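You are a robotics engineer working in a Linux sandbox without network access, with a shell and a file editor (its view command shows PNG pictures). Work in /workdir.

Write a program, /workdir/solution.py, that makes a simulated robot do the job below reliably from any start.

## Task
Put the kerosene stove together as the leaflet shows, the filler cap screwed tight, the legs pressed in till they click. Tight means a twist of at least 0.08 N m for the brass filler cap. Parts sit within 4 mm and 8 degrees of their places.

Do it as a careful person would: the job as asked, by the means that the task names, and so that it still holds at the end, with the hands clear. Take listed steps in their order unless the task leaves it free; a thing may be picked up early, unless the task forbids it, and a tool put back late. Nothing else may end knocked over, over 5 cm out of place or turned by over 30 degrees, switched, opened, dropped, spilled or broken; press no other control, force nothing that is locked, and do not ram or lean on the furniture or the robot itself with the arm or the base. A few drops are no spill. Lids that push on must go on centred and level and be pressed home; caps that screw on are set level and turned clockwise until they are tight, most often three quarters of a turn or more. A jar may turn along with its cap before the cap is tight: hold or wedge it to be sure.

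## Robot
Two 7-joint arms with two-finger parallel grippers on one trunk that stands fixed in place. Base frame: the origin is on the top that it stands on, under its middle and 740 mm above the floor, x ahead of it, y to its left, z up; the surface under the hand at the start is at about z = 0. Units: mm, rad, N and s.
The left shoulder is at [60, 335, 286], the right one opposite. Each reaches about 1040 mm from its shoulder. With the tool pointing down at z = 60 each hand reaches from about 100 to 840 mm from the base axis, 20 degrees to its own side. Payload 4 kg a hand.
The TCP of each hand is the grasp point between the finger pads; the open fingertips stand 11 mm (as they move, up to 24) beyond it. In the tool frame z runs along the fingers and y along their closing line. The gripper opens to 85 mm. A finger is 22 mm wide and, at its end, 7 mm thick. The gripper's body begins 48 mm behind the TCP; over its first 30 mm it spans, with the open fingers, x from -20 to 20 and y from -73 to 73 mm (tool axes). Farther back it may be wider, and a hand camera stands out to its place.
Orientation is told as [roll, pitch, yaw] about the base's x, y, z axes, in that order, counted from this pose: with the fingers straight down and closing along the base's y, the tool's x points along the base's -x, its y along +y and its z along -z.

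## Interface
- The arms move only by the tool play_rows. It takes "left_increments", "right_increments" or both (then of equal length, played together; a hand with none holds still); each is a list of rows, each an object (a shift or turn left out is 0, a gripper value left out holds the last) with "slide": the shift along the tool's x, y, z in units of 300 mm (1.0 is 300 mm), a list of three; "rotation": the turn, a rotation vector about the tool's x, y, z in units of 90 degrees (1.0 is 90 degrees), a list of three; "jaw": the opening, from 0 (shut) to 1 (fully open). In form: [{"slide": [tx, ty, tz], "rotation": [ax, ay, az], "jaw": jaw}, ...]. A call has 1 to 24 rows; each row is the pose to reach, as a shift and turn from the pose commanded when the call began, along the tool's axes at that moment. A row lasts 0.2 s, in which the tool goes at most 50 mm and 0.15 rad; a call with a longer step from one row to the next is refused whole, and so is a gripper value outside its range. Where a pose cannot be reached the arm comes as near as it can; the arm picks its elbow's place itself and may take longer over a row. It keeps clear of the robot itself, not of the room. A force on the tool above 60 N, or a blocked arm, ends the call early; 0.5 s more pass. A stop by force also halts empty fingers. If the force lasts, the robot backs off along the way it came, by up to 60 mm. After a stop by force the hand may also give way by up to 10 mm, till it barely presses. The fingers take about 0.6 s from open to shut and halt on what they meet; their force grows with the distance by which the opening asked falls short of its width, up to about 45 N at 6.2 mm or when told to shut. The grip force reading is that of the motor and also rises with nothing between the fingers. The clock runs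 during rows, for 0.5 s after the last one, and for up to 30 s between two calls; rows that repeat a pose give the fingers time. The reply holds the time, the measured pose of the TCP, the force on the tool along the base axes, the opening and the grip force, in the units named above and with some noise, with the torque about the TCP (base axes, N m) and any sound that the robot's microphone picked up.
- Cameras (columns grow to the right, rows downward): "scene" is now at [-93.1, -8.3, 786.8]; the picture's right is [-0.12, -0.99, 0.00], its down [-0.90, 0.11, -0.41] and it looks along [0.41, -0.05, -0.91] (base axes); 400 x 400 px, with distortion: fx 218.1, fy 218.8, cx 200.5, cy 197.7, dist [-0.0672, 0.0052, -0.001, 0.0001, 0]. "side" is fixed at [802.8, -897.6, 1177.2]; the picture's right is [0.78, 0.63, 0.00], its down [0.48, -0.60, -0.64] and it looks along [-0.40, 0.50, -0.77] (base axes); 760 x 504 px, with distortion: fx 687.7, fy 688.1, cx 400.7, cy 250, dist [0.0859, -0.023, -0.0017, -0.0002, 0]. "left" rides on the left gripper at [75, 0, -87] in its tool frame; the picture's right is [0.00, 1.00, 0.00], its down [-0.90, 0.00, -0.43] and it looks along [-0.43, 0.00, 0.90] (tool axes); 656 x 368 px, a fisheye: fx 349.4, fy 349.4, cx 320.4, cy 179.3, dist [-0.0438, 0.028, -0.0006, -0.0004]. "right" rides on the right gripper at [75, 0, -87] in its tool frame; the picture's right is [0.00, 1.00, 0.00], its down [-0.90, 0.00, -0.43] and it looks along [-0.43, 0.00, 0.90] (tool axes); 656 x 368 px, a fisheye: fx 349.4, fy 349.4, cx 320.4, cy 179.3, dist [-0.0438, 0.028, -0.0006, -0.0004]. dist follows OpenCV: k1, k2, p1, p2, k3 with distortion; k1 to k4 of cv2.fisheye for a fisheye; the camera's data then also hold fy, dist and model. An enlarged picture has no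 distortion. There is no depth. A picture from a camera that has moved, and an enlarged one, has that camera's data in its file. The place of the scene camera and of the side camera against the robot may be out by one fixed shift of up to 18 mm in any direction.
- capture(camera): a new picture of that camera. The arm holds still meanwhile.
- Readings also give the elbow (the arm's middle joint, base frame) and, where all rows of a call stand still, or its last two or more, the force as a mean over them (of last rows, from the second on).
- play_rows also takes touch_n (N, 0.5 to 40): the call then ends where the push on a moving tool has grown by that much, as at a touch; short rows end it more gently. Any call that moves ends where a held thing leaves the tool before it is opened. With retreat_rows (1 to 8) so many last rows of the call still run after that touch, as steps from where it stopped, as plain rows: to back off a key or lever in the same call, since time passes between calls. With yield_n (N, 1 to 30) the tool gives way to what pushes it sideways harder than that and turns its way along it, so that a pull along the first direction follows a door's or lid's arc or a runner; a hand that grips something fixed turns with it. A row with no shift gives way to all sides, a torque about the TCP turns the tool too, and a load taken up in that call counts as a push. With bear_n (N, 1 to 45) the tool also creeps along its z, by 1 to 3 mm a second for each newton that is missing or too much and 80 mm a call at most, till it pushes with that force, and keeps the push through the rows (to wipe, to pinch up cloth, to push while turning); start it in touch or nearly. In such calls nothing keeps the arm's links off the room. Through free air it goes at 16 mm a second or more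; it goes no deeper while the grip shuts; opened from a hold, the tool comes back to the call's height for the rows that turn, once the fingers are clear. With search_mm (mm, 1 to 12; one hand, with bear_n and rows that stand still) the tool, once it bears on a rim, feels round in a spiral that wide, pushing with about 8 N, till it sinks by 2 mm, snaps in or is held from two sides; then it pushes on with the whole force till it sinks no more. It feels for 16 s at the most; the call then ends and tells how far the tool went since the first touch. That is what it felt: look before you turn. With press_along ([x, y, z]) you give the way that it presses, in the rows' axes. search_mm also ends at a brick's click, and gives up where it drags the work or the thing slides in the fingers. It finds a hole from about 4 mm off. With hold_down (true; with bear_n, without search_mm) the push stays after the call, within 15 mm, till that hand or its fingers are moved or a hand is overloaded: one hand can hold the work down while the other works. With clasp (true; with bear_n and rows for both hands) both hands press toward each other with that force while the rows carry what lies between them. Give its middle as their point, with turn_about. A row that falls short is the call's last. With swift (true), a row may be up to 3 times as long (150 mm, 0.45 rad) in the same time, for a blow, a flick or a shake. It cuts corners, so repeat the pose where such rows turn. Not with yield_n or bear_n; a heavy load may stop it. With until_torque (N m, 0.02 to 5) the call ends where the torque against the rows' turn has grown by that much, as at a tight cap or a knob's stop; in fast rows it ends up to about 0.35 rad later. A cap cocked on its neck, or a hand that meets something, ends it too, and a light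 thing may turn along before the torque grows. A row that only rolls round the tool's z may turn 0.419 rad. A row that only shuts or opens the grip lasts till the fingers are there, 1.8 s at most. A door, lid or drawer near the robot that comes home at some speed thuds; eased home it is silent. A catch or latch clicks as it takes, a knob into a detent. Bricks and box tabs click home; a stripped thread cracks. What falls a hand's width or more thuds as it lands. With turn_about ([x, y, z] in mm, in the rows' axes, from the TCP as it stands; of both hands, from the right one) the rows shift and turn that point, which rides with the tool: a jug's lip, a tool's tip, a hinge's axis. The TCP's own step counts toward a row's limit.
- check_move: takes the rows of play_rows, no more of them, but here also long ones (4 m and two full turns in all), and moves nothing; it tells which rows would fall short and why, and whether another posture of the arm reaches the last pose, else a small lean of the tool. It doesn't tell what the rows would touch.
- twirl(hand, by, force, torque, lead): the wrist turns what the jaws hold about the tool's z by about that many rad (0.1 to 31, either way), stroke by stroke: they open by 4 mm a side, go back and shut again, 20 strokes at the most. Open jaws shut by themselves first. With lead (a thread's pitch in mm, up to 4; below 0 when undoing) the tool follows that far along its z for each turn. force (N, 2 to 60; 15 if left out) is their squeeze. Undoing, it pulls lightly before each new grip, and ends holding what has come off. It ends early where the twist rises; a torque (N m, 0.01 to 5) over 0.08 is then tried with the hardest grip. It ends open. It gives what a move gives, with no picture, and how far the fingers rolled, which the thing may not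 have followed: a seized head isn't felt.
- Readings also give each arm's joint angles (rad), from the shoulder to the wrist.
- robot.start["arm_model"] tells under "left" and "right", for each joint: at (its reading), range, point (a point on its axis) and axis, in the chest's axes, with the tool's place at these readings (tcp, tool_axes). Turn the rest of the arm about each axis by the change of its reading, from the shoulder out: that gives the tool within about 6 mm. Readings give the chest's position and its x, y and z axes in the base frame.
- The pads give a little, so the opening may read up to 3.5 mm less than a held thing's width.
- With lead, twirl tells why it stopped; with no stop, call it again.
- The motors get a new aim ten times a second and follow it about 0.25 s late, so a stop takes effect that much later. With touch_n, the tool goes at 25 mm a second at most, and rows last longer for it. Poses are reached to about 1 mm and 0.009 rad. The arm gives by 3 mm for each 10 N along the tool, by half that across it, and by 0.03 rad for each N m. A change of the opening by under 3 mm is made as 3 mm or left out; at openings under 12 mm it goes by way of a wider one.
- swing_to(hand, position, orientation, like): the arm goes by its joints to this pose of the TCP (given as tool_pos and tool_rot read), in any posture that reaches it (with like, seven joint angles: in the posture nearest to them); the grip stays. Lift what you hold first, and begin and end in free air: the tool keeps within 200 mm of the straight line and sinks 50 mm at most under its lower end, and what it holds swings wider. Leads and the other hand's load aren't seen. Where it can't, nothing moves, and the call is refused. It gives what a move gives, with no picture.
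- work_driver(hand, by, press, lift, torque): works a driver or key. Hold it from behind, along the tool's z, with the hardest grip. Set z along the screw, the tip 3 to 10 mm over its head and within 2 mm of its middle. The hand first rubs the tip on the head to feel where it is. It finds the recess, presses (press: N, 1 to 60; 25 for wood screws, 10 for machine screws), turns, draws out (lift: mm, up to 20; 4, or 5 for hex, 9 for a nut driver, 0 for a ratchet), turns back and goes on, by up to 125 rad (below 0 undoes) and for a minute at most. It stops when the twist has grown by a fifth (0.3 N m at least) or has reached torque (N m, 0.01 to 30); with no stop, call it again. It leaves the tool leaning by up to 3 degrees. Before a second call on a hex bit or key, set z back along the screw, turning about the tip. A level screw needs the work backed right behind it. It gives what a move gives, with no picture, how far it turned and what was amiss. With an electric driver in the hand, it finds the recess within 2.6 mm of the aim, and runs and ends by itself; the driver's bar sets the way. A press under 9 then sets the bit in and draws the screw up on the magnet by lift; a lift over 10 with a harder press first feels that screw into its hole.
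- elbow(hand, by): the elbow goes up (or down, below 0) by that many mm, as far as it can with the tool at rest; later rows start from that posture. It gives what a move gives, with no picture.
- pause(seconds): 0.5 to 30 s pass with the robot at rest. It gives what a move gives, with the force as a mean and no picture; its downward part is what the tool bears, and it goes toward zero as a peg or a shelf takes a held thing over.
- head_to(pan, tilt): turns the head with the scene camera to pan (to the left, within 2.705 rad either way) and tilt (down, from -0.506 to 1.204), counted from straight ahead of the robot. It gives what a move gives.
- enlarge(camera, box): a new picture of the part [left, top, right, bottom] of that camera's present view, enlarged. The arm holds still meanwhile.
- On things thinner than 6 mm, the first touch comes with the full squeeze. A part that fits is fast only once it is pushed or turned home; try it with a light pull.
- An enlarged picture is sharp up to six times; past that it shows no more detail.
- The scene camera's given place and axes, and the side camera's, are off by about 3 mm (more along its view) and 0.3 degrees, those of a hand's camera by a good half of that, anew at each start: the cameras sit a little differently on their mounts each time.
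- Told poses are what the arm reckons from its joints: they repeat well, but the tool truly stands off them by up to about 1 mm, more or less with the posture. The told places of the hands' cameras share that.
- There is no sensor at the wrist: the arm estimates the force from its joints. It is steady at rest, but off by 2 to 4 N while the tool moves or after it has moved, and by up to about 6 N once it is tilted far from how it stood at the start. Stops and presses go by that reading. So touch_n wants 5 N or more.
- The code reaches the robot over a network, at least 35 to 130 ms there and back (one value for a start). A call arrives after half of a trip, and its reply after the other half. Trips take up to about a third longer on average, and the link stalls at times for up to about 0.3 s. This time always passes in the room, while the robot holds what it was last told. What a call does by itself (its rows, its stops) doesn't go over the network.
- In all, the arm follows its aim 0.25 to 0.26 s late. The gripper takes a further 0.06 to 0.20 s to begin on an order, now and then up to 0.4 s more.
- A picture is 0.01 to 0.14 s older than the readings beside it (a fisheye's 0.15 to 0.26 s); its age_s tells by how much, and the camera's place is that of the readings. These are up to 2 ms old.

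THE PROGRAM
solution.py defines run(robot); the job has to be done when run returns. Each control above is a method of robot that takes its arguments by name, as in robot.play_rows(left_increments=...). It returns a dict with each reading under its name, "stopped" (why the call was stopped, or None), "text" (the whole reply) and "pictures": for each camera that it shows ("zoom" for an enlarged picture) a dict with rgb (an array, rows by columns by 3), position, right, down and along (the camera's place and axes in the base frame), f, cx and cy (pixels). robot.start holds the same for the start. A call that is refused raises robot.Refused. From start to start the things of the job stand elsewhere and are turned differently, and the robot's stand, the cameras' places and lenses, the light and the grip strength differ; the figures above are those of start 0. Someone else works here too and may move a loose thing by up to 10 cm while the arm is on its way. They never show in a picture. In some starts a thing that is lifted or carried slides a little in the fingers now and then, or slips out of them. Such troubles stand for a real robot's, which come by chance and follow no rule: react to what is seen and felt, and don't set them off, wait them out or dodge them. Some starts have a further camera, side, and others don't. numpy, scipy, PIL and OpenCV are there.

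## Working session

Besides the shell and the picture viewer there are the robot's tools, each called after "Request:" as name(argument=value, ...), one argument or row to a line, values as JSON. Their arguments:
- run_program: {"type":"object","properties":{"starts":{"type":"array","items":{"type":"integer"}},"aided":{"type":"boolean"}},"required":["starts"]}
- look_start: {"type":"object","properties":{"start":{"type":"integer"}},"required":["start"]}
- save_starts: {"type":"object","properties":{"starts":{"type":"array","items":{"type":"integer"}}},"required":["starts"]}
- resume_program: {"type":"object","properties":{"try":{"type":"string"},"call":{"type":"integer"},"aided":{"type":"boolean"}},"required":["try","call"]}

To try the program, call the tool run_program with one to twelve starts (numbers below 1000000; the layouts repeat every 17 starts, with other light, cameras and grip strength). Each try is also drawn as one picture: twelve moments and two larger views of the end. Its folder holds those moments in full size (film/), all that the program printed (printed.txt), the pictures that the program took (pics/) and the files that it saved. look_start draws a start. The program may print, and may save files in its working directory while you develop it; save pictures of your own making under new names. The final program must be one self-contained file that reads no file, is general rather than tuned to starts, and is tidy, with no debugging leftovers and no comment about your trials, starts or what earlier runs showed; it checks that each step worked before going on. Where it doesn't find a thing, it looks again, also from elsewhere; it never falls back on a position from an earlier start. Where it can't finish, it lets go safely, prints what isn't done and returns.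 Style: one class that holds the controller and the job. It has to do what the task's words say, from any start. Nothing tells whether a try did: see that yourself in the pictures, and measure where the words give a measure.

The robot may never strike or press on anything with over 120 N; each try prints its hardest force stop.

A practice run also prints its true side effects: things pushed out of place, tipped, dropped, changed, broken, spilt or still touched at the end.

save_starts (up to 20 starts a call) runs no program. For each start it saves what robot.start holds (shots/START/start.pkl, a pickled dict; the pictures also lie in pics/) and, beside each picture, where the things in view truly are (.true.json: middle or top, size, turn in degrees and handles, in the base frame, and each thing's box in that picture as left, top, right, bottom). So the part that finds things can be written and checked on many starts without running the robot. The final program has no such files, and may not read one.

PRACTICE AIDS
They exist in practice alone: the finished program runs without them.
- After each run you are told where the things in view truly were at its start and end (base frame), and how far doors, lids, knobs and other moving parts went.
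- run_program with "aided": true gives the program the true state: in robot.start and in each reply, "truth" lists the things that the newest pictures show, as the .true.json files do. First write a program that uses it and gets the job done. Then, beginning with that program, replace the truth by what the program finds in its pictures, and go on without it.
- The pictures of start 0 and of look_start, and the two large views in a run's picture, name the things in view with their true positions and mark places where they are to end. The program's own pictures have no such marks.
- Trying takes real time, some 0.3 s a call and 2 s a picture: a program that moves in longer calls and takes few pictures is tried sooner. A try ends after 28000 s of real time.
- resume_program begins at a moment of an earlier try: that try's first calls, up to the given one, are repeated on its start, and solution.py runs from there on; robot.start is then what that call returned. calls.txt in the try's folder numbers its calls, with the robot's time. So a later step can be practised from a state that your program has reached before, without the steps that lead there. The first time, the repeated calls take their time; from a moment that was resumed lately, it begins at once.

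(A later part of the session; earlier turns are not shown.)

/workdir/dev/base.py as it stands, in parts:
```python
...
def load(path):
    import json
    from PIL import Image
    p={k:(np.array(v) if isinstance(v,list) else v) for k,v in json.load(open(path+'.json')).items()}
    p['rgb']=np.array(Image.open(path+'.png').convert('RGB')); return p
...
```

```bash
cd /workdir/dev; cat src/c_arm.py src/d_grips.py src/e_class.py
```

```text
# ---------------------------------------------------------------- arm kinematics

def arm_geometry(model, chest):
    """An arm's joints with all its readings at zero."""
    points, axes = np.array(model["point"] + [model["tcp"]]), np.array(model["axis"])
    tool = np.array(model["tool_axes"]).T
    for joint in reversed(range(7)):
        back = turn(axes[joint], -model["at"][joint])
        points[joint + 1:] = (points[joint + 1:] - points[joint]) @ back.T + points[joint]
        axes[joint + 1:], tool = axes[joint + 1:] @ back.T, back @ tool
    return Record(points=points + chest, axes=axes.round(), tool=tool.round(), limits=np.array(model["range"]))


def forward(arm, joints):
    """For each set of joint angles, the places of the joints and the pose of the tool."""
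    joints = np.atleast_2d(joints)
    rotation, places = np.eye(3), [np.tile(arm.points[0], (len(joints), 1))]
    for joint in range(7):
        rotation = rotation @ turn(arm.axes[joint], joints[:, joint])
        places.append(places[-1] + rotation @ (arm.points[joint + 1] - arm.points[joint]))
    return np.stack(places, 1), frame(places[-1], rotation @ arm.tool)


def postures(arm, tool):
    """Joint angles that reach a tool pose, and for each set how awkward it is."""
    upper, fore, wrist = np.diff(arm.points[[1, 3, 5, 7], 2])
    aim = tool[:3, 3] - wrist * tool[:3, 2] - arm.points[1]
    if not 240 < np.linalg.norm(aim) < upper + fore - 6:
        return np.zeros((0, 7)), np.zeros(0)
    swivel, flip, fold = (grid.ravel() for grid in np.meshgrid(np.arange(-60, 61, 15) * DEG, (1, -1), (1, -1)))
    aim = np.tile(aim, (len(swivel), 1))
    for _ in range(3):
        span = np.linalg.norm(aim, axis=1, keepdims=True)
        line, span = aim / span, np.clip(span, upper - fore + 1, upper + fore - 0.01)
        up = Z - line * line[:, 2:]
        up /= np.linalg.norm(up, axis=1, keepdims=True)
        out = np.cos(swivel)[:, None] * up + np.sin(swivel)[:, None] * np.cross(line, up)
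        along = (upper ** 2 - fore ** 2 + span ** 2) / (2 * span)
        elbow = along * line + np.sqrt(upper ** 2 - along ** 2) * out
        q1, q2 = np.arctan2(flip * elbow[:, 1], flip * elbow[:, 0]), flip * np.arccos(np.clip(elbow[:, 2] / upper, -1, 1))
        shoulder = turn(Z, q1) @ turn(Y, q2)
        forearm = np.einsum("nji,nj->ni", shoulder, line * span - elbow) / fore
        q3, q4 = np.arctan2(forearm[:, 1], forearm[:, 0]), np.arccos(np.clip(forearm[:, 2], -1, 1))
        rest = np.swapaxes(shoulder @ turn(Z, q3) @ turn(Y, q4), 1, 2) @ tool[:3, :3] @ arm.tool.T
        q5, q6 = np.arctan2(fold * rest[:, 1, 2], fold * rest[:, 0, 2]), fold * np.arccos(np.clip(rest[:, 2, 2], -1, 1))
        q7 = np.arctan2(fold * rest[:, 2, 1], -fold * rest[:, 2, 0])
        joints = np.stack([q1, q2, q3, q4, q5, q6, q7], 1) * arm.axes.sum(1)
        miss = tool[:3, 3] - forward(arm, joints)[1][:, :3, 3]
        aim = aim + miss
    room = np.minimum(joints - arm.limits[:, 0], arm.limits[:, 1] - joints).min(1)
    awkward = 2 * swivel ** 2 + 3 * np.maximum(0.4 - room, 0) + 0.4 * (np.abs(q3) + np.abs(q5)) + (fold < 0)
    good = (np.linalg.norm(miss, axis=1) < 2) & (room > 0.06)
    return joints[good], awkward[good]


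def arm_balls(places):
    """The centres and radii of balls that cover an arm, from the places of its joints."""
    links = [(places[:, 0] * (1, 1, 0), places[:, 1], 6), (places[:, 1], places[:, 3], 8),
             (places[:, 3], places[:, 5], 7), (places[:, 5], places[:, 6], 4)]
    centres = np.concatenate([np.linspace(a, b, count, axis=1) for a, b, count in links], 1)
    return centres, np.repeat([52.0, 58.0, 52.0, 46.0], [count for _, _, count in links])


def arm_things(arm, joints):
    """An arm's links as things that stand in the way."""
    places = forward(arm, joints)[0][0]
    ends = [places[0] * (1, 1, 0), *places[[1, 3, 5, 6]]]
    return [Record(kind="arm", model=model, pose=frame(a, Rotation.align_vectors([b - a], [Z])[0].as_matrix()))
            for model, a, b in zip(LINKS, ends, ends[1:])]


def tool_pose(position, yaw, lean=0.0):
    """The tool pointing down with its camera looking toward yaw, its fingers leaning that way."""
    return frame(position, turn(Z, yaw) @ turn(Y, -lean) @ DOWN)


# ---------------------------------------------------------------- grips

LEANS = np.array([0, 15, -15, 30, -30, 45, -45, 60, -60, 70, -70]) * DEG


def pinch(at, width, spare, yaw=0.0, leans=LEANS):
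    """Grips whose fingertips, when upright, end at a point of a part that is so wide there.

    spare is by how much the fingers open beyond that width to come and go.
    """
    grips = []
    for lean in leans:
        pivot = np.array(at) + (0, 0, 7 + 5 * abs(np.sin(lean)))
        tool = tool_pose(pivot, yaw, lean) @ frame((0, 0, 7 - finger_reach(width)))
        grips.append(Record(tool=tool, width=width, spare=spare, lean=abs(lean)))
    return grips


GRIPS = {
    "cap": pinch((0, 0, 5), 26.8, 12),
    "wick": pinch((0, 0, 43), 7.8, 9),
    "narrow tube": pinch((0, 0, 55), 48.2, 14),
    "spreader": pinch((0, 0, 11), 16, 12),
    "wide tube": pinch((0, 44.3, 76), 5.5, 8) + pinch((0, -44.3, 76), 5.5, 8),
    "leg": pinch((0, 0, 84), 13, 9),
    "ring": [grip for angle in np.array([0, 30, 60, 90]) * DEG for side in (-90, 90)
             for grip in pinch(polar(71.4, angle, 1.2), 41.2, 12, angle + side * DEG, LEANS[:7])],
    "rest": pinch((-3, 0, 13), 8.9, 10) + pinch((-3, 0, 13), 8.9, 10, np.pi),
}


def spins(model):
    """The turns about its z that leave a model as it is."""
    return frame(rotation=turn(Z, np.linspace(0, 2 * np.pi, model.fold or 24, endpoint=False)))


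# ---------------------------------------------------------------- the job

class Trouble(Exception):
    """A step did not work as planned."""


class StoveBuilder:
    """Drives both arms to put the stove together."""

    def __init__(self, robot):
        self.robot, self.now = robot, robot.start
        self.arms = {hand: arm_geometry(self.now["arm_model"][hand], self.now["chest position"]) for hand in HANDS}
        self.lenses = {hand: self.now["pictures"][hand] for hand in HANDS}
        self.mounts = {hand: inverse(self.tool(hand)) @ camera_pose(self.lenses[hand]) for hand in HANDS}
        self.corrections = {hand: np.eye(4) for hand in HANDS}
        self.table = table_outline(self.now["pictures"]["scene"])
        self.things, self.held = [], dict.fromkeys(HANDS)
        self.floor = 285.0
        self.moved = True

    # ------------------------------------------------------------ readings and moves

    def act(self, control, **arguments):
        """Call a control that moves something, and keep its readings."""
        try:
            self.now = getattr(self.robot, control)(**arguments)
        except self.robot.Refused as refusal:
            raise Trouble(f"{control} was refused: {refusal}") from refusal
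        self.moved = control != "pause"
        for hand, thing in self.held.items():
            if thing:
                thing.pose = self.tool(hand) @ thing.in_hand
        return self.now

    def tool(self, hand):
        rotation = Rotation.from_euler("xyz", self.now[hand + "_tool_rot"]).as_matrix() @ DOWN
        return frame(self.now[hand + "_tool_pos"], rotation)

    def joints(self, hand):
        return np.array(self.now[hand + "_joint angles"])

    def opening(self, hand):
        return self.now[hand + "_gripper_width"]

    def rows(self, hand, goal, step):
        """Rows that take the tool straight to a pose, with steps of at most that many mm."""
        move = inverse(self.tool(hand)) @ goal
        rotation = Rotation.from_matrix(move[:3, :3]).as_rotvec()
        count = int(min(24, max(np.linalg.norm(move[:3, 3]) / step, np.linalg.norm(rotation) / 0.12) + 1))
        return [{"slide": (move[:3, 3] * part / 300).tolist(), "rotation": (rotation * part / (np.pi / 2)).tolist()}
                for part in np.arange(1, count + 1) / count]

    def line(self, hand, goal, step=30.0, **options):
        """Move straight to a pose.  Gives why the move was stopped, or None."""
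        return self.act("play_rows", **{hand + "_increments": self.rows(hand, goal, step)}, **options)["stopped"]

    def reach(self, hand, goal, tolerance=2.0, step=30.0):
        """Move straight to a pose through free air, and correct till the tool is there."""
        for _ in range(4):
            miss = inverse(self.tool(hand)) @ goal
            if np.abs(carried(miss, [(0, 0, 0), (0, 0, 80), (40, 0, 0)]) - [(0, 0, 0), (0, 0, 80), (40, 0, 0)]).max() < tolerance:
                return
            stopped = self.line(hand, goal, step)
            if stopped:
                raise Trouble(f"the {hand} hand was stopped: {stopped}")
        if np.linalg.norm(self.tool(hand)[:3, 3] - goal[:3, 3]) > 4:
            raise Trouble(f"the {hand} hand fell short")

    def set_jaw(self, hand, opening):
        self.act("play_rows", **{hand + "_increments": [{"jaw": float(np.clip(opening / 85, 0, 1))}] * 2})

    # ------------------------------------------------------------ paths

    def body(self, hand):
        """An arm's links and its gripper as things."""
        gripper = Record(kind="hand", model=hand_model(round(self.opening(hand))), pose=self.tool(hand))
        return arm_things(self.arms[hand], self.joints(hand)) + [gripper]

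    def standing(self, *but):
        """The things that are in no hand, but for those named."""
        return [thing for thing in self.things if not any(thing is other for other in (*but, *self.held.values()))]

    def room(self, hand, joints, obstacles):
        """The least distance from an arm with its load, in each of the postures, to the obstacles."""
        places, tools = forward(self.arms[hand], joints)
        points = hand_model(round(self.opening(hand))).skin[::5]
        if self.held[hand]:
            points = np.vstack([points, carried(self.held[hand].in_hand, self.held[hand].model.skin[::5])])
        points = carried(tools, points)
        balls, radii = arm_balls(places)
        own_base = self.body(hand)[:1]
        return min(gap(points, [MAST, *own_base, *obstacles]), gap(balls[:, 6:], [MAST, *obstacles], radii[6:]),
                   points[..., 2].min() - self.floor, 110 - outside(self.table, points).max())

    def posture(self, hand, tool, near):
        """The handiest joint angles for a tool pose when coming from others, and their cost."""
        joints, awkward = postures(self.arms[hand], tool)
        if not len(joints):
            return None, np.inf
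        cost = awkward + np.abs(joints - near) @ (0.2, 0.2, 0.2, 0.2, 0.2, 0.2, 0.1)
        return joints[cost.argmin()], cost.min()

    def sweep(self, hand, first, last):
        """The postures that a swing goes through."""
        return np.linspace(first, last, int(np.abs(last - first) @ (25, 25, 15, 20, 12, 12, 6)) + 2)

    def route(self, hand, goal, obstacles):
        """A free way to a tool pose: the pose to rise to first, and the postures to swing through."""
        start, here = self.tool(hand), self.joints(hand)
        needed = min(14.0, self.room(hand, here, obstacles) - 1)
        shoulder = self.arms[hand].points[1]
        middle = (start[:3, 3] + goal[:3, 3]) / 2 - shoulder
        detours = [None] + [tool_pose(shoulder + polar(400, np.arctan2(middle[1], middle[0]) * share, 90), yaw)
                            for share in (1, 0) for yaw in (np.pi, np.pi / 2, -np.pi / 2)]
        lowest = min(start[2, 3], goal[2, 3])
        for detour in detours:
            for height in np.arange(lowest, 420, 30):
                risen, above = (shifted(pose, Z * max(0, height - pose[2, 3])) for pose in (start, goal))
                first = here if risen[2, 3] - start[2, 3] < 1 else self.posture(hand, risen, here)[0]
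                stops = [first]
                for pose in (detour, above):
                    if pose is not None and stops[-1] is not None:
                        stops.append(self.posture(hand, pose, stops[-1])[0])
                if stops[-1] is None:
                    continue
                below = self.posture(hand, goal, stops[-1])[0]
                if below is None or np.abs(below - stops[-1])[[3, 5, 6]].max() > 1.2:
                    continue
                paths = [self.sweep(hand, a, b) for a, b in zip(stops, stops[1:])]
                least = min(needed, self.room(hand, below, obstacles) - 1)
                if least > 0 and self.room(hand, np.vstack(paths), obstacles) >= least:
                    return risen, paths
        return None

    def travel(self, hand, goal):
        """Bring the tool to a pose by a free way, moving the other arm aside if need be."""
        other = HANDS[hand == "left"]
        route = self.route(hand, goal, self.standing() + self.body(other))
        if route is None:
            self.park(other, goal)
            route = self.route(hand, goal, self.standing() + self.body(other))
        if route is None:
            raise Trouble(f"the {hand} hand has no free way")
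        self.follow(hand, route, goal)

    def follow(self, hand, route, goal):
        risen, paths = route
        self.reach(hand, risen, 5.0)
        for path in paths:
            legs = int(np.abs(path[-1] - path[0])[:6].max() / 1.1) + 1
            for joints in np.linspace(path[0], path[-1], legs + 1)[1:]:
                tool = forward(self.arms[hand], joints)[1][0]
                angles = Rotation.from_matrix(tool[:3, :3] @ DOWN).as_euler("xyz")
                self.act("swing_to", hand=hand, position=tool[:3, 3].tolist(), orientation=angles.tolist(), like=joints.tolist())
                if self.now["stopped"]:
                    raise Trouble(f"the {hand} hand was stopped: {self.now['stopped']}")
        self.reach(hand, goal, 3.0)

    def park(self, hand, *busy):
        """Take an arm up and away from the stove and from the poses that the other one needs."""
        other, shoulder = HANDS[hand == "left"], self.arms[hand].points[1]
        avoided = np.array([pose[:3, 3] for pose in busy] + [thing.pose[:3, 3] for thing in self.of_kind("tank")])
        choices = []
        for bearing in np.arange(-15, 106, 15) * DEG * np.sign(shoulder[1]):
            for radius in (260, 340):
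                place = shoulder + polar(radius, bearing, 105)
                apart = np.linalg.norm((avoided - place)[:, :2], axis=1).min(initial=420)
                for yaw in np.arange(0, 360, 45) * DEG:
                    tool = tool_pose(place, yaw)
                    choices.append((self.posture(hand, tool, self.joints(hand))[1] - apart / 60, len(choices), tool))
        for cost, _, tool in sorted(choices)[:40]:
            route = np.isfinite(cost) and self.route(hand, tool, self.standing() + self.body(other))
            if route:
                return self.follow(hand, route, tool)
        raise Trouble(f"the {hand} arm cannot get out of the way")

    def take_turn(self, hand, *busy):
        """See that the other arm leaves this one room at the stove and at the poses."""
        other = HANDS[hand == "left"]
        tool = self.tool(other)
        places = [pose[:3, 3] for pose in busy] + [thing.pose[:3, 3] for thing in self.of_kind("tank")]
        if tool[2, 3] < 330 or any(np.linalg.norm((place - tool[:3, 3])[:2]) < 300 for place in places):
            self.park(other, *busy)

    # ------------------------------------------------------------ looking

    def eye(self, hand, tool):
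        return tool @ self.mounts[hand] @ self.corrections[hand]

    def view(self, hand, points=None):
        """A picture of a hand's camera: all of it, or enlarged around some points."""
        if self.moved:
            self.act("pause", seconds=0.5)
        if points is None:
            picture = self.robot.capture(camera=hand)["pictures"][hand]
        else:
            picture = self.robot.enlarge(camera=hand, box=self.window(hand, points))["pictures"]["zoom"]
        robot = [MAST, *self.body(HANDS[hand == "left"]), *[self.body(hand)[k] for k in (0, 1, 4)]]
        return Record(rgb=picture["rgb"], pose=camera_pose(picture) @ self.corrections[hand], f=picture["f"],
                      centre=(picture["cx"] - 0.5, picture["cy"] - 0.5), robot=robot, cache={},
                      fisheye=picture["dist"] if picture.get("model") == "fisheye" else None)

    def window(self, hand, points):
        """The box of a hand camera's picture that holds the points."""
        lens = self.lenses[hand]
        whole = Record(pose=self.eye(hand, self.tool(hand)), f=lens["f"], centre=(lens["cx"], lens["cy"]), fisheye=lens["dist"])
        pixels, size = project(whole, points), np.array(lens["rgb"].shape[1::-1])
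        low, high = np.clip(pixels.min(0), 0, size), np.clip(pixels.max(0), 0, size)
        half = np.minimum(max((high - low).max() / 2 + 6, 50), size / 2)
        middle = np.clip((low + high) / 2, half, size - half)
        return [int(value) for value in (*(middle - half), *(middle + half))]

    def around(self, thing, margin):
        """Points that span a thing and a margin around it."""
        points = carried(thing.pose, thing.model.skin[::3])
        return np.vstack([points + margin * way for way in (X, -X, Y, -Y)])

    def vantage(self, target, spot, hands=HANDS, unlike=None):
        """The hand and tool pose that best bring a target, in plain sight, to a spot of the tool frame."""
        choices = []
        for hand in hands:
            for lean in np.array([0, -20, 20, -40, 40]) * DEG:
                for yaw in np.arange(0, 360, 30) * DEG:
                    tool = tool_pose(target, yaw, lean) @ frame(-np.array(spot))
                    joints, cost = self.posture(hand, tool, self.joints(hand))
                    if joints is not None:
                        sight = self.eye(hand, tool)[:3, 3] - target
                        cost += 2 * angle_between(sight, Z)
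                        if unlike is not None:
                            cost += 3 * max(0, 0.9 - angle_between(sight, unlike - target))
                        choices.append((cost, len(choices), hand, tool, joints))
        probes = target + np.array([(0, 0, 0), (12, 0, 0), (-12, 0, 0), (0, 12, 0), (0, -12, 0)])
        for _, _, hand, tool, joints in sorted(choices):
            blockers = [MAST, *self.standing(), *(self.body(side)[0] for side in HANDS)]
            if self.room(hand, joints, self.standing()) > 25 and \
                    hidden(probes, self.eye(hand, tool)[:3, 3], blockers).mean() < 0.5:
                return hand, tool
        return None

    def of_kind(self, kind):
        return [thing for thing in self.things if thing.kind == kind]

    # ------------------------------------------------------------ finding everything

    def rise(self):
        """Lift both hands above all that can stand on the table."""
        for hand in HANDS:
            self.set_jaw(hand, 85)
            self.line(hand, shifted(self.tool(hand), Z * max(0, 370 - self.tool(hand)[2, 3])))

    def overviews(self, spots):
        """Whole pictures from high above the spots of the table."""
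        views, spots = [], [np.append(spot, 20) for spot in spots]
        for spot in sorted(spots, key=lambda spot: (spot[1] > 0, spot[0])):
            found = self.vantage(spot, (-90, 0, 340))
            if found:
                try:
                    self.travel(*found)
                except Trouble:
                    continue
                views.append(self.view(found[0]))
        return views

    def table_spots(self, along, across):
        """Points of the table at these shares of its long and its short side."""
        origin, (short, long) = self.table[0], sorted(self.table[[1, 3]] - self.table[0], key=np.linalg.norm)
        return [origin + a * long + b * short for a in along for b in across]

    def survey(self):
        """Find the tank, the leaflet and all the parts."""
        wanted = ["tank", "leaflet", "ring", "wick stand", "leg stand", "wide tube", "narrow tube", "spreader", "cap",
                  "rest", "rest", "rest"]
        bases = [self.arms[hand].points[0, :2] for hand in HANDS]
        rounds = [self.table_spots((0.2, 0.5, 0.8), (0.28, 0.72)),
                  [base + (0, side) for base in bases for side in (-110, 110)],
                  self.table_spots((0.1, 0.35, 0.65, 0.9), (0.2, 0.5, 0.8))]
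        views = []
        for spots in rounds:
            views += self.overviews([spot for spot in spots if outside(self.table, spot) < 0])
            found, missing = [], []
            for kind in wanted:
                best = search(kind, views, found, self.table)[:1]
                if best and best[0].merit > SURE:
                    found += self.unpacked(best[0])
                else:
                    missing.append(kind)
            if not missing:
                break
        if {"tank", "leaflet"} & set(missing):
            raise Trouble("the " + " and the ".join(missing) + " could not be found")
        self.things, self.floor = found, 0.0
        self.tank = self.of_kind("tank")[0]

    def unpacked(self, thing):
        """The things that a found one consists of."""
        if not thing.kind.endswith(" stand"):
            return [thing]
        pin = thing.kind.split()[0]
        block, holes = STANDS[pin]
        return [Record(kind=kind, model=MODELS[kind], pose=thing.pose @ frame(place), fitted=False)
                for kind, place in [(block, (0, 0, 0))] + [(pin, hole) for hole in holes]]

    def calibrate(self, hand):
        """Find how a camera truly sits on its hand, by turning it above the tank."""
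        tank, views = self.tank, []
        middle = carried(tank.pose, (0, 0, 92))
        found = self.vantage(middle, (0, 0, 190), [hand])
        if not found:
            return
        self.take_turn(hand, found[1])
        self.travel(*found)
        wrist = self.joints(hand)
        for last in sorted((-2.0, 0.0, 2.0), key=lambda angle: -angle * np.sign(wrist[6])):
            joints = np.append(wrist[:6], last + 0.5 * np.sign(wrist[6]))
            self.travel(hand, forward(self.arms[hand], joints)[1][0])
            views.append(self.view(hand, carried(tank.pose, [polar(98, a, 60) for a in np.arange(0, 6.3, 0.4)])))
        others, tries = self.standing(tank), []
        for yaw in np.arange(0, 360, 60) * DEG:
            tried = Record(model=tank.model, pose=tank.pose @ frame(rotation=turn(Z, yaw)))
            tries.append((fit(views[:1], tried, others, freedom_of([5 * X, 5 * Y, 3 * Z], [4 * DEG * Z])), yaw, tried.pose))
        tank.pose = max(tries)[2]
        sights = []
        for view in views:
            seen = Record(model=tank.model, pose=tank.pose)
            if fit([view], seen, others, freedom_of([7 * X, 7 * Y, 4 * Z], [DEG * Z])) > 0.3:
                sights.append((view, seen))
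        if len(sights) < 2:
            raise Trouble("the tank is not where it was")
        tank.pose, change = hand_eye(sights, others, shifted(tank.pose, -Z * tank.pose[2, 3]))
        self.corrections[hand] = self.corrections[hand] @ change
```

```bash
cd /workdir/dev; cat t_dbg.py t_a.py dv.py mont.py; ls /workdir /workdir/runs /workdir/runs/008_start0 /workdir/dev
```

```text
import pickle, time, traceback
np.set_printoptions(precision=2,suppress=True,linewidth=200)
LOG=open('log.txt','w')
def log(*a): print(*a,file=LOG,flush=True)
_search=search
def search(kind,*a,**k):
    r=_search(kind,*a,**k); log('search',kind,[(round(t.merit,2),carried(t.pose,t.model.centre).round().tolist()) for t in r[:3]]); return r
_fit=fit
class Dbg(StoveBuilder):
    n=0; calls=0
    def act(self,control,**a):
        r=super().act(control,**a); self.calls+=1
        h=a.get('hand') or next((h for h in HANDS if h+'_increments' in a),None)
        if h:
            extra=[l for l in r['text'].split('\n') if not l.startswith(('clock','left_','right_','chest','head','left joints','right joints'))]
            log('  #%d %.1f %s %s'%(self.calls,r['clock'],control,h[0]),r[h+'_tool_pos'],r[h+'_tool_rot'],'F',r[h+'_ft_force'],'w',r[h+'_gripper_width'],{k:v for k,v in a.items() if k not in('hand','position','orientation','like',h+'_increments')} or '',r[h+'_joint angles'] if control=='swing_to' else '',extra or '')
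        return r
    def view(self,hand,points=None):
        v=super().view(hand,points); self.n+=1; self.calls+=1; v.n=self.n
        slim=lambda ts:[(t.kind,t.pose) for t in ts]
        d={k:x for k,x in vars(v).items() if k not in('cache','robot','rgb')}
        d.update(hand=hand,now={k:x for k,x in self.now.items() if k not in('pictures','text')},things=slim(self.things),png=cv2.imencode('.png',v.rgb)[1],table=self.table)
        pickle.dump(d,open('v%03d.pkl'%self.n,'wb')); log('  view',self.n,hand,'zoom %.1f'%(v.f/349.4))
        return v
def run(robot):
    b=Dbg(robot); pickle.dump({k:v for k,v in robot.start.items()},open('start.pkl','wb'))
    b.rise(); t=time.process_time(); b.survey(); log('cpu',time.process_time()-t)
    for h in HANDS:
        b.calibrate(h); C=b.corrections[h]
        print(h,b.tank.pose[:3,3],Rotation.from_matrix(b.tank.pose[:3,:3]).as_rotvec()/DEG,C[:3,3],Rotation.from_matrix(C[:3,:3]).as_rotvec()/DEG)
from stove import *
import pickle,time,json,glob
np.set_printoptions(precision=2,suppress=True,linewidth=170)
def toolof(r,h): return frame(r[h+'_tool_pos'],Rotation.from_euler('xyz',r[h+'_tool_rot']).as_matrix()@DOWN)
def mkview(p,robot=()):
    R=Rotation.from_matrix(np.stack([p['right'],p['down'],p['along']],1)).as_matrix()
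    return Record(rgb=p['rgb'],pose=frame(p['position'],R),f=p['f'],centre=(p['cx'],p['cy']),fisheye=p['dist'] if p.get('model')=='fisheye' else None,robot=list(robot),cache={})
def survey(d):
    st,out=pickle.load(open(d+'/survey.pkl','rb'))
    arms={h:arm_geometry(st['arm_model'][h],st['chest position']) for h in HANDS}
    vs=[]
    for h,r,p in out:
        rob=[MAST]
        for g in HANDS: rob+=arm_things(arms[g],r[g+'_joint angles'])[:2 if g==h else 4]+[Record(kind='hand',model=hand_model(85),pose=toolof(r,g))]
        vs.append(mkview(p,rob))
    return st,vs
def draw(v,things,scale=1):
    m=cv2.resize(v.rgb,None,fx=scale,fy=scale,interpolation=cv2.INTER_CUBIC)
    for t in things:
        P,_=visible_outline(v,t,[o for o in things if o is not t],4)
        for u in (project(v,carried(t.pose,P))+.5)*scale-.5: cv2.circle(m,(int(round(u[0])),int(round(u[1]))),0,(0,255,255) if t.kind in('rest','leg') else (255,0,0) if 'green' in t.model.colours else (0,0,255),1)
    return m
def save(name,ims,cols=3):
    h=max(m.shape[0] for m in ims); w=max(m.shape[1] for m in ims); W=np.zeros((h*((len(ims)+cols-1)//cols),w*cols,3),np.uint8)
    for i,m in enumerate(ims): W[i//cols*h:i//cols*h+m.shape[0],i%cols*w:i%cols*w+m.shape[1]]=m
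    cv2.imwrite('/workdir/pics/'+name,W[...,::-1])
def yaw(T): return round(np.degrees(np.arctan2(T[1,0],T[0,0])),1)
import sys
from PIL import Image, ImageDraw
def mont(files,out,cols=2,size=None):
    ims=[Image.open(f).convert('RGB') for f in files]
    if size: ims=[m.resize((size,int(size*m.size[1]/m.size[0])),Image.LANCZOS) for m in ims]
    w=max(m.size[0] for m in ims); h=max(m.size[1] for m in ims)
    W=Image.new('RGB',(w*cols,h*((len(ims)+cols-1)//cols)))
    for i,m in enumerate(ims):
        ImageDraw.Draw(m).text((3,3),'/'.join(files[i].split('/')[-3:]).replace('/pics','')[-34:],fill=(255,255,0))
        W.paste(m,((i%cols)*w,(i//cols)*h))
    W.save(out)
if __name__=='__main__':
    mont(sys.argv[4:],sys.argv[1],int(sys.argv[2]),int(sys.argv[3]) or None)
/workdir:
__pycache__
dev
pics
runs
shots
solution.py
start0

/workdir/dev:
base.py
build.sh
dv.py
k0.py
m1.py
m2.py
m3.py
m4.py
meas.py
mont.py
src
stove.py
t1.py
t2.py
t_a.py
t_dbg.py
t_survey.py

/workdir/runs:
002_start1
003_start0
004_start0
005_start0
006_start0
007_start0
007_start3
007_start4
008_start0

/workdir/runs/008_start0:
calls.txt
film
film.png
log.txt
pics
printed.txt
solution.py
start.pkl
v001.pkl
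v002.pkl
v003.pkl
v004.pkl
v005.pkl
v006.pkl
v007.pkl
v008.pkl
v009.pkl
v010.pkl
v011.pkl
v012.pkl
v013.pkl
v014.pkl
```

View /workdir/start0/pics/000_side.png

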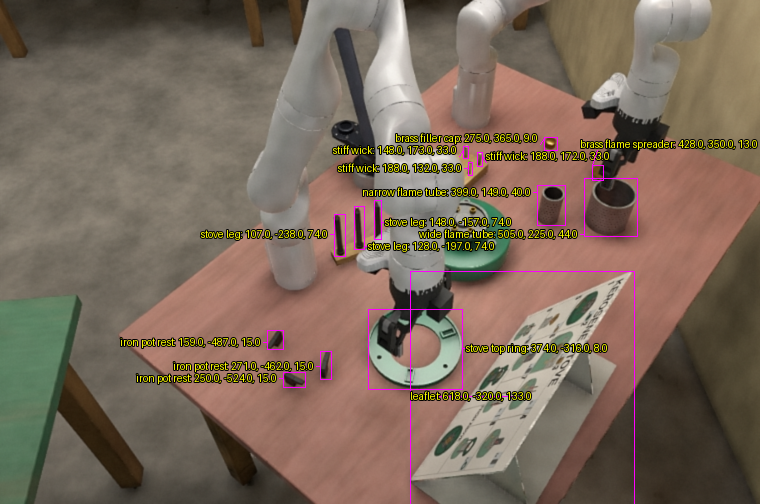

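```bash
cd /workdir/dev; cut -c1-230 /workdir/runs/008_start0/log.txt | head -120; ls /workdir/runs/008_start0/pics; python3 mont.py /workdir/pics/m.png 3 500 $(ls /workdir/runs/008_start0/pics/*zoom.png | head -6)
```

```text
  #1 1.0 play_rows l [536.6, 84.4, 281.3] [0.0, -0.002, 0.0] F [0.1, 0.0, -0.1] w 85.2   
  #2 2.3 play_rows l [536.5, 84.2, 370.8] [0.0, -0.002, 0.0] F [-0.8, -0.1, -0.8] w 85.2   
  #3 3.2 play_rows r [464.4, -437.5, 295.8] [0.0, 0.0, 0.0] F [0.0, 0.0, -0.1] w 85.2   
  #4 4.5 play_rows r [464.3, -437.5, 370.6] [0.0, 0.0, 0.0] F [-0.2, 2.0, 4.0] w 85.2   
  #5 9.5 swing_to r [464.1, -389.5, 357.7] [0.05, -0.028, 1.56] F [-0.6, 2.4, 2.1] w 85.2  [0.25, 0.286, 0.578, 1.396, -0.168, 1.562, -1.26] 
  #6 13.9 swing_to r [459.8, -335.3, 375.8] [-0.002, 0.0, -3.142] F [0.7, 1.5, 1.6] w 85.2  [0.028, 0.206, 0.061, 1.405, -0.014, 1.532, 0.031] 
  #7 17.7 swing_to r [285.5, -627.0, 384.0] [-0.005, -0.002, 1.18] F [0.0, 1.4, 1.5] w 85.2  [-0.874, 0.136, 0.065, 1.464, -0.012, 1.539, -1.025] 
  #8 21.5 swing_to r [-28.2, -663.7, 390.8] [0.0, -0.003, -0.786] F [1.1, 0.6, 2.9] w 85.2  [-1.655, 0.068, 0.199, 1.522, -0.017, 1.552, -2.073] 
  #9 24.9 swing_to l [161.9, -44.8, 370.4] [0.0, 0.344, 0.002] F [-0.2, -0.4, -0.1] w 85.2  [1.023, 0.279, -0.058, 1.384, -0.288, 1.642, 2.063] 
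  view 1 left zoom 1.0
  #12 29.4 swing_to l [388.0, 248.1, 391.2] [-0.002, 0.001, 0.782] F [0.2, -0.9, 0.0] w 85.2  [0.326, 0.054, 0.094, 1.534, -0.009, 1.553, 2.128] 
  #13 33.4 swing_to r [285.9, -626.0, 383.9] [0.005, 0.005, 1.183] F [0.4, 2.5, 2.0] w 85.2  [-0.838, 0.138, 0.093, 1.463, -0.005, 1.543, -1.026] 
  #14 37.1 swing_to r [460.0, -334.4, 376.2] [0.002, -0.004, -3.14] F [0.7, 0.9, 2.6] w 85.2  [-0.007, 0.208, 0.007, 1.401, 0.0, 1.536, 0.017] 
  #15 42.8 swing_to r [506.6, -385.3, 370.3] [-0.003, 0.347, 1.572] F [0.5, -1.1, 2.0] w 85.2  [0.136, 0.325, 0.04, 1.319, 0.333, 1.532, -1.686] 
  view 2 right zoom 1.0
  #18 46.5 swing_to r [480.4, -29.4, 370.4] [-0.002, 0.351, 2.618] F [-1.1, 1.0, 2.3] w 85.2  [0.815, 0.41, -0.005, 1.196, 0.346, 1.459, -1.37] 
  view 3 right zoom 1.0
  #21 50.5 swing_to l [387.5, 423.2, 391.3] [-0.002, -0.002, 1.178] F [-0.5, -2.6, 0.2] w 85.2  [-0.176, 0.058, 0.113, 1.529, -0.007, 1.553, 2.253] 
  #22 52.6 swing_to l [299.7, 575.5, 390.6] [-0.004, -0.002, 1.571] F [-1.5, -1.0, 1.2] w 85.2  [-0.653, 0.063, 0.162, 1.525, -0.012, 1.55, 2.386] 
  #23 56.3 swing_to l [493.1, 352.7, 370.0] [0.0, 0.344, 2.093] F [-2.5, 1.8, 0.4] w 85.2  [-0.305, 0.204, -0.017, 1.482, -0.337, 1.384, 1.389] 
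  view 4 left zoom 1.0
search tank [(np.float64(0.25), [292.0, -41.0, 44.0]), (np.float64(0.19), [292.0, -41.0, 44.0]), (np.float64(0.18), [292.0, -41.0, 44.0])]
search leaflet [(np.float64(0.29), [620.0, -318.0, 133.0]), (np.float64(0.27), [620.0, -318.0, 133.0]), (np.float64(0.2), [619.0, -318.0, 132.0])]
search ring [(np.float64(0.35), [375.0, -314.0, 8.0]), (np.float64(0.35), [375.0, -314.0, 8.0]), (np.float64(0.28), [374.0, -313.0, 8.0])]
search wick stand [(np.float64(0.15), [165.0, 136.0, 31.0]), (np.float64(0.08), [146.0, 156.0, 31.0]), (np.float64(0.07), [145.0, 117.0, 31.0])]
search leg stand [(np.float64(0.21), [129.0, -197.0, 71.0]), (np.float64(0.09), [109.0, -238.0, 71.0]), (np.float64(0.05), [488.0, 205.0, 71.0])]
search wide tube [(np.float64(0.25), [502.0, 227.0, 44.0]), (np.float64(0.04), [428.0, 152.0, 44.0]), (np.float64(0.02), [-66.0, 529.0, 44.0])]
search narrow tube [(np.float64(0.33), [397.0, 153.0, 40.0]), (np.float64(0.13), [519.0, 244.0, 40.0]), (np.float64(0.03), [-108.0, -543.0, 40.0])]
search spreader [(np.float64(0.15), [278.0, 363.0, 12.0]), (np.float64(0.05), [184.0, 185.0, 12.0]), (np.float64(0.05), [181.0, 97.0, 12.0])]
search cap [(np.float64(0.49), [277.0, 363.0, 9.0]), (np.float64(0.1), [482.0, -666.0, 9.0]), (np.float64(0.09), [170.0, 180.0, 9.0])]
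search rest [(np.float64(0.45), [160.0, -486.0, 15.0]), (np.float64(0.44), [272.0, -461.0, 15.0]), (np.float64(0.38), [251.0, -522.0, 15.0])]
search rest [(np.float64(0.44), [272.0, -461.0, 15.0]), (np.float64(0.38), [251.0, -522.0, 15.0]), (np.float64(0.38), [272.0, -461.0, 15.0])]
search rest [(np.float64(0.38), [251.0, -522.0, 15.0]), (np.float64(0.31), [251.0, -523.0, 15.0]), (np.float64(0.25), [250.0, -520.0, 15.0])]
  #26 72.3 swing_to r [366.4, -394.4, 394.2] [-0.007, 0.295, 1.304] F [1.7, 1.4, 1.1] w 85.2  [0.117, 0.033, 0.052, 1.588, 0.281, 1.609, -1.902] 
  #27 75.0 swing_to r [91.1, -439.7, 369.8] [0.003, 0.347, 0.002] F [-0.7, 2.4, 0.4] w 85.2  [-0.7, -0.333, -0.007, 1.976, 0.22, 1.768, -2.435] 
  view 5 right zoom 1.0
  #30 79.1 swing_to l [412.8, 7.4, 368.8] [0.002, 0.325, 1.576] F [0.3, 0.8, 1.4] w 85.2  [0.52, 0.255, -0.058, 1.415, -0.267, 1.3, 1.042] 
  #31 82.1 swing_to l [75.1, -192.3, 370.3] [-0.003, 0.349, 1.047] F [-0.5, -1.0, 0.8] w 85.2  [1.419, 0.293, 0.009, 1.365, -0.232, 1.213, 0.735] 
  view 6 left zoom 1.0
  #34 89.6 swing_to l [87.7, 204.3, 370.5] [0.003, 0.351, -0.518] F [0.6, -1.4, 0.8] w 85.2  [0.972, -0.232, -0.003, 1.911, -0.154, 1.778, 2.677] 
  view 7 left zoom 1.0
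  #37 94.1 swing_to l [183.0, 291.1, 370.9] [0.004, 0.351, 0.527] F [-1.2, -2.3, -0.4] w 85.2  [-0.035, -0.232, 0.026, 1.911, -0.15, 1.777, 2.667] 
  #38 97.7 swing_to l [155.0, 416.6, 370.7] [-0.003, 0.354, 1.572] F [0.1, -1.3, 0.3] w 85.2  [-1.147, -0.232, -0.014, 1.913, -0.159, 1.78, 2.693] 
  #39 100.7 swing_to l [32.3, 455.9, 370.0] [-0.005, 0.351, 2.618] F [-0.9, -0.2, 1.3] w 85.2  [-2.058, -0.237, 0.084, 1.918, -0.148, 1.77, 2.653] 
  view 8 left zoom 1.0
search tank [(np.float64(0.24), [292.0, -41.0, 44.0]), (np.float64(0.19), [292.0, -41.0, 44.0]), (np.float64(0.19), [292.0, -41.0, 44.0])]
search leaflet [(np.float64(0.29), [620.0, -318.0, 132.0]), (np.float64(0.21), [620.0, -318.0, 132.0]), (np.float64(0.14), [629.0, -479.0, 132.0])]
search ring [(np.float64(0.32), [374.0, -314.0, 8.0]), (np.float64(0.32), [374.0, -314.0, 7.0]), (np.float64(0.26), [374.0, -313.0, 8.0])]
search wick stand [(np.float64(0.19), [169.0, 132.0, 31.0]), (np.float64(0.09), [150.0, 153.0, 31.0]), (np.float64(0.09), [149.0, 113.0, 31.0])]
search leg stand [(np.float64(0.22), [129.0, -195.0, 71.0]), (np.float64(0.16), [129.0, -195.0, 71.0]), (np.float64(0.06), [109.0, -236.0, 71.0])]
search wide tube [(np.float64(0.26), [502.0, 227.0, 44.0]), (np.float64(0.02), [439.0, 171.0, 44.0]), (np.float64(0.01), [500.0, 182.0, 44.0])]
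search narrow tube [(np.float64(0.34), [397.0, 153.0, 40.0]), (np.float64(0.13), [519.0, 244.0, 40.0]), (np.float64(0.08), [526.0, 210.0, 40.0])]
search spreader [(np.float64(0.27), [425.0, 353.0, 12.0]), (np.float64(0.14), [278.0, 363.0, 12.0]), (np.float64(0.09), [441.0, 362.0, 12.0])]
search cap [(np.float64(0.48), [277.0, 363.0, 9.0]), (np.float64(0.05), [482.0, -667.0, 9.0]), (np.float64(0.05), [280.0, 372.0, 9.0])]
search rest [(np.float64(0.32), [271.0, -461.0, 15.0]), (np.float64(0.32), [160.0, -487.0, 15.0]), (np.float64(0.29), [251.0, -522.0, 15.0])]
search rest [(np.float64(0.32), [160.0, -487.0, 15.0]), (np.float64(0.29), [251.0, -522.0, 15.0]), (np.float64(0.26), [250.0, -522.0, 15.0])]
search rest [(np.float64(0.29), [251.0, -522.0, 15.0]), (np.float64(0.26), [250.0, -522.0, 15.0]), (np.float64(0.15), [231.0, -528.0, 15.0])]
cpu 34.925981172
  #42 125.0 swing_to l [203.3, 532.1, 368.1] [0.012, 0.34, 1.75] F [-3.0, -0.2, 1.7] w 85.2  [-1.281, 0.051, -0.112, 1.669, -0.171, 1.714, 2.562] 
  #43 128.4 swing_to l [426.6, 344.6, 334.6] [0.014, 0.338, 0.873] F [-1.2, 0.5, 0.7] w 85.2  [-0.222, 0.33, -0.019, 1.426, -0.192, 1.662, 2.482] 
  #44 131.5 swing_to l [356.5, -41.7, 270.7] [-0.002, 0.346, -0.004] F [0.5, -0.6, 0.4] w 85.2  [0.705, 0.611, -0.073, 1.185, -0.197, 1.599, 2.393] 
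  #45 132.6 swing_to l [356.3, -40.8, 270.2] [-0.038, 0.346, -0.115] F [0.2, -1.4, -0.1] w 85.2  [0.714, 0.611, -0.056, 1.185, -0.206, 1.602, 2.506] 
  view 9 left zoom 2.6
  #48 140.2 swing_to l [356.3, -40.8, 270.0] [0.328, -0.103, 1.873] F [-0.6, -1.5, 0.3] w 85.2  [0.738, 0.604, -0.007, 1.194, -0.229, 1.597, 0.529] 
  view 10 left zoom 2.6
  #51 147.8 swing_to l [356.1, -41.2, 270.2] [-0.243, -0.249, -2.364] F [-1.0, -0.7, -1.1] w 85.2  [0.752, 0.609, 0.012, 1.185, -0.236, 1.609, -1.466] 
  view 11 left zoom 2.5
  #54 155.1 swing_to l [388.2, 423.9, 390.6] [-0.004, -0.002, -1.573] F [0.2, -1.5, 0.5] w 85.2  [-0.211, 0.065, 0.079, 1.524, -0.005, 1.557, -1.279] 
  #55 158.4 swing_to r [316.3, -331.9, 347.9] [0.002, 0.356, 1.049] F [0.0, 0.3, 1.6] w 85.2  [0.12, 0.045, -0.169, 1.745, 0.248, 1.614, -2.405] 
  #56 162.2 swing_to r [259.1, 13.9, 270.6] [0.003, 0.351, 2.091] F [2.3, 0.2, 1.9] w 85.2  [1.241, 0.407, -0.003, 1.524, 0.262, 1.454, -2.358] 
  #57 163.3 swing_to r [259.0, 14.1, 270.6] [-0.051, 0.344, 1.939] F [1.6, 0.7, 0.7] w 85.2  [1.26, 0.405, 0.026, 1.527, 0.251, 1.449, -2.491] 
  view 12 right zoom 2.6
  #60 170.9 swing_to r [259.5, 14.3, 270.8] [0.334, -0.101, -2.353] F [0.2, 0.3, 1.6] w 85.2  [1.211, 0.41, -0.042, 1.52, 0.272, 1.459, -0.511] 
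  view 13 right zoom 2.6
  #63 178.6 swing_to r [259.3, 13.8, 270.8] [-0.238, -0.262, -0.305] F [0.5, -0.3, 2.7] w 85.2  [1.239, 0.407, -0.005, 1.524, 0.264, 1.454, 1.496] 
  view 14 right zoom 2.6
000_left.json
000_left.png
000_right.json
000_right.png
000_scene.json
000_scene.png
000_side.json
000_side.png
014_left.json
014_left.png
022_right.json
022_right.png
025_right.json
025_right.png
032_left.json
032_left.png
037_right.json
037_right.png
042_left.json
042_left.png
046_left.json
046_left.png
052_left.json
052_left.png
060_zoom.json
060_zoom.png
064_zoom.json
064_zoom.png
068_zoom.json
068_zoom.png
075_zoom.json
075_zoom.png
079_zoom.json
079_zoom.png
082_zoom.json
082_zoom.png
```

View /workdir/pics/m.png

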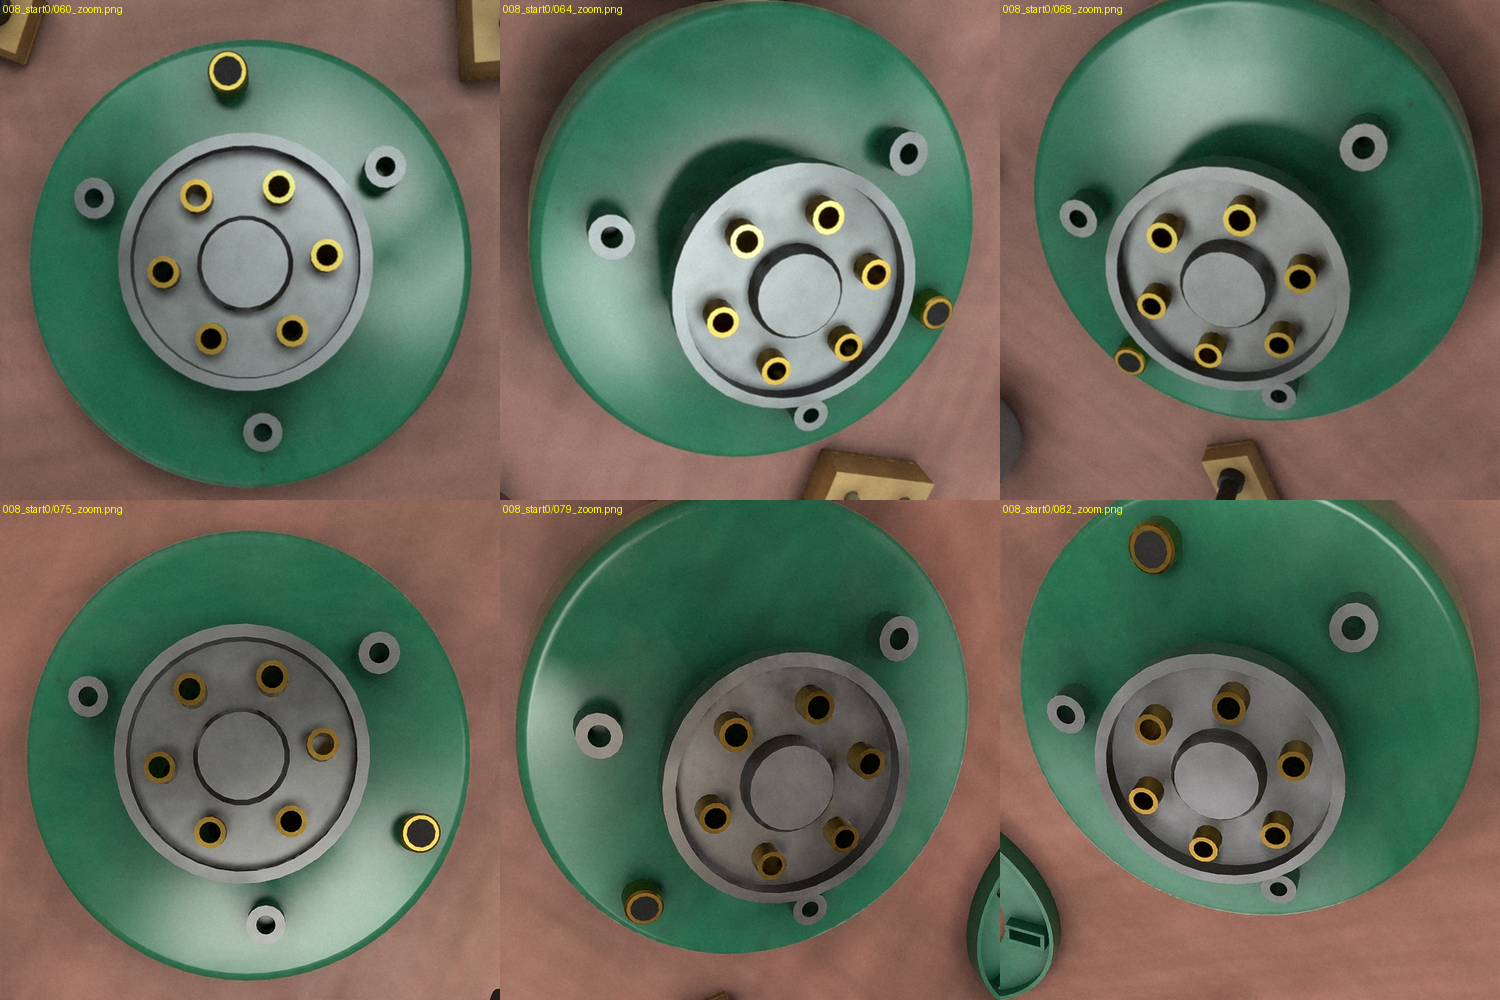

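```bash
cd /workdir; head -30 runs/008_start0/calls.txt | cut -c1-200; wc -l runs/008_start0/calls.txt; tail -3 runs/008_start0/calls.txt | cut -c1-200; cat runs/008_start0/printed.txt; python3 - <<'E'
import json
d=json.load(open('/workdir/shots/0/pics/000_scene.true.json'))
print(json.dumps(d)[:1500])
E
```

```text
1 1.0 s play_rows
2 2.3 s play_rows
3 3.2 s play_rows
4 4.5 s play_rows
5 9.5 s swing_to
6 13.9 s swing_to
7 17.7 s swing_to
8 21.5 s swing_to
9 24.9 s swing_to
10 25.9 s pause
11 26.0 s capture
12 29.4 s swing_to
13 33.4 s swing_to
14 37.1 s swing_to
15 42.8 s swing_to
16 43.8 s pause
17 43.9 s capture
18 46.5 s swing_to
19 47.5 s pause
20 47.6 s capture
21 50.5 s swing_to
22 52.6 s swing_to
23 56.3 s swing_to
24 57.4 s pause
25 57.4 s capture
26 72.3 s swing_to
27 75.0 s swing_to
28 76.1 s pause
29 76.1 s capture
30 79.1 s swing_to
65 runs/008_start0/calls.txt
63 178.6 s swing_to
64 179.7 s pause
65 179.7 s enlarge
left [290.95 -42.21   0.02] [ 0.02  0.14 -0.17] [-0.53 -2.12 -1.19] [ 0.1  -0.04  0.01]
right [290.35 -42.3    0.05] [ 0.02  0.13 -0.07] [ 1.03 -0.41  0.76] [-0.1   0.07  0.01]
{"time_s": 0.0, "things": [{"name": "stiff wick", "centre": [148.0, 173.0, 33.0], "size": [8.0, 8.0, 58.0], "yaw": -91.0, "tilt": 0, "foot_top_z": [4.0, 62.0]}, {"name": "stiff wick", "centre": [188.0, 172.0, 33.0], "size": [8.0, 8.0, 58.0], "yaw": -91.0, "tilt": 0, "foot_top_z": [4.0, 62.0]}, {"name": "stiff wick", "centre": [188.0, 132.0, 33.0], "size": [8.0, 8.0, 58.0], "yaw": -91.0, "tilt": 0, "foot_top_z": [4.0, 62.0]}, {"name": "stiff wick", "centre": [187.0, 92.0, 33.0], "size": [8.0, 8.0, 58.0], "yaw": -91.0, "tilt": 0, "foot_top_z": [4.0, 62.0]}, {"name": "narrow flame tube", "centre": [399.0, 149.0, 40.0], "size": [48.0, 48.0, 80.0], "yaw": -95.0, "tilt": 0, "foot_top_z":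 [0.0, 80.0], "box": [138, 158, 154, 179]}, {"name": "brass flame spreader", "centre": [428.0, 350.0, 13.0], "size": [50.0, 50.0, 25.0], "yaw": 141.0, "tilt": 0, "foot_top_z": [0.0, 25.0], "box": [95, 168, 107, 178]}, {"name": "wide flame tube", "centre": [505.0, 225.0, 44.0], "size": [94.0, 94.0, 88.0], "yaw": 105.0, "tilt": 0, "foot_top_z": [0.0, 88.0], "box": [113, 133, 142, 165]}, {"name": "stove top ring", "centre": [374.0, -316.0, 8.0], "size": [184.0, 181.0, 15.0], "yaw": -90.0, "tilt": 0, "foot_top_z": [0.0, 15.0], "box": [237, 148, 281, 186]}, {"name": "iron pot rest", "centre": [271.0, -462.0, 15.0], "size": [43.0, 9.0, 30.0], "yaw": -62.0, "tilt": 0, "foot_top_z": [0.0, 30.0], "box": [297, 179, 306, 185]}, {"name": "iron pot rest", "centre": [159.0, -487.0, 15.0], "size": [43.0, 9.0, 30.0
```

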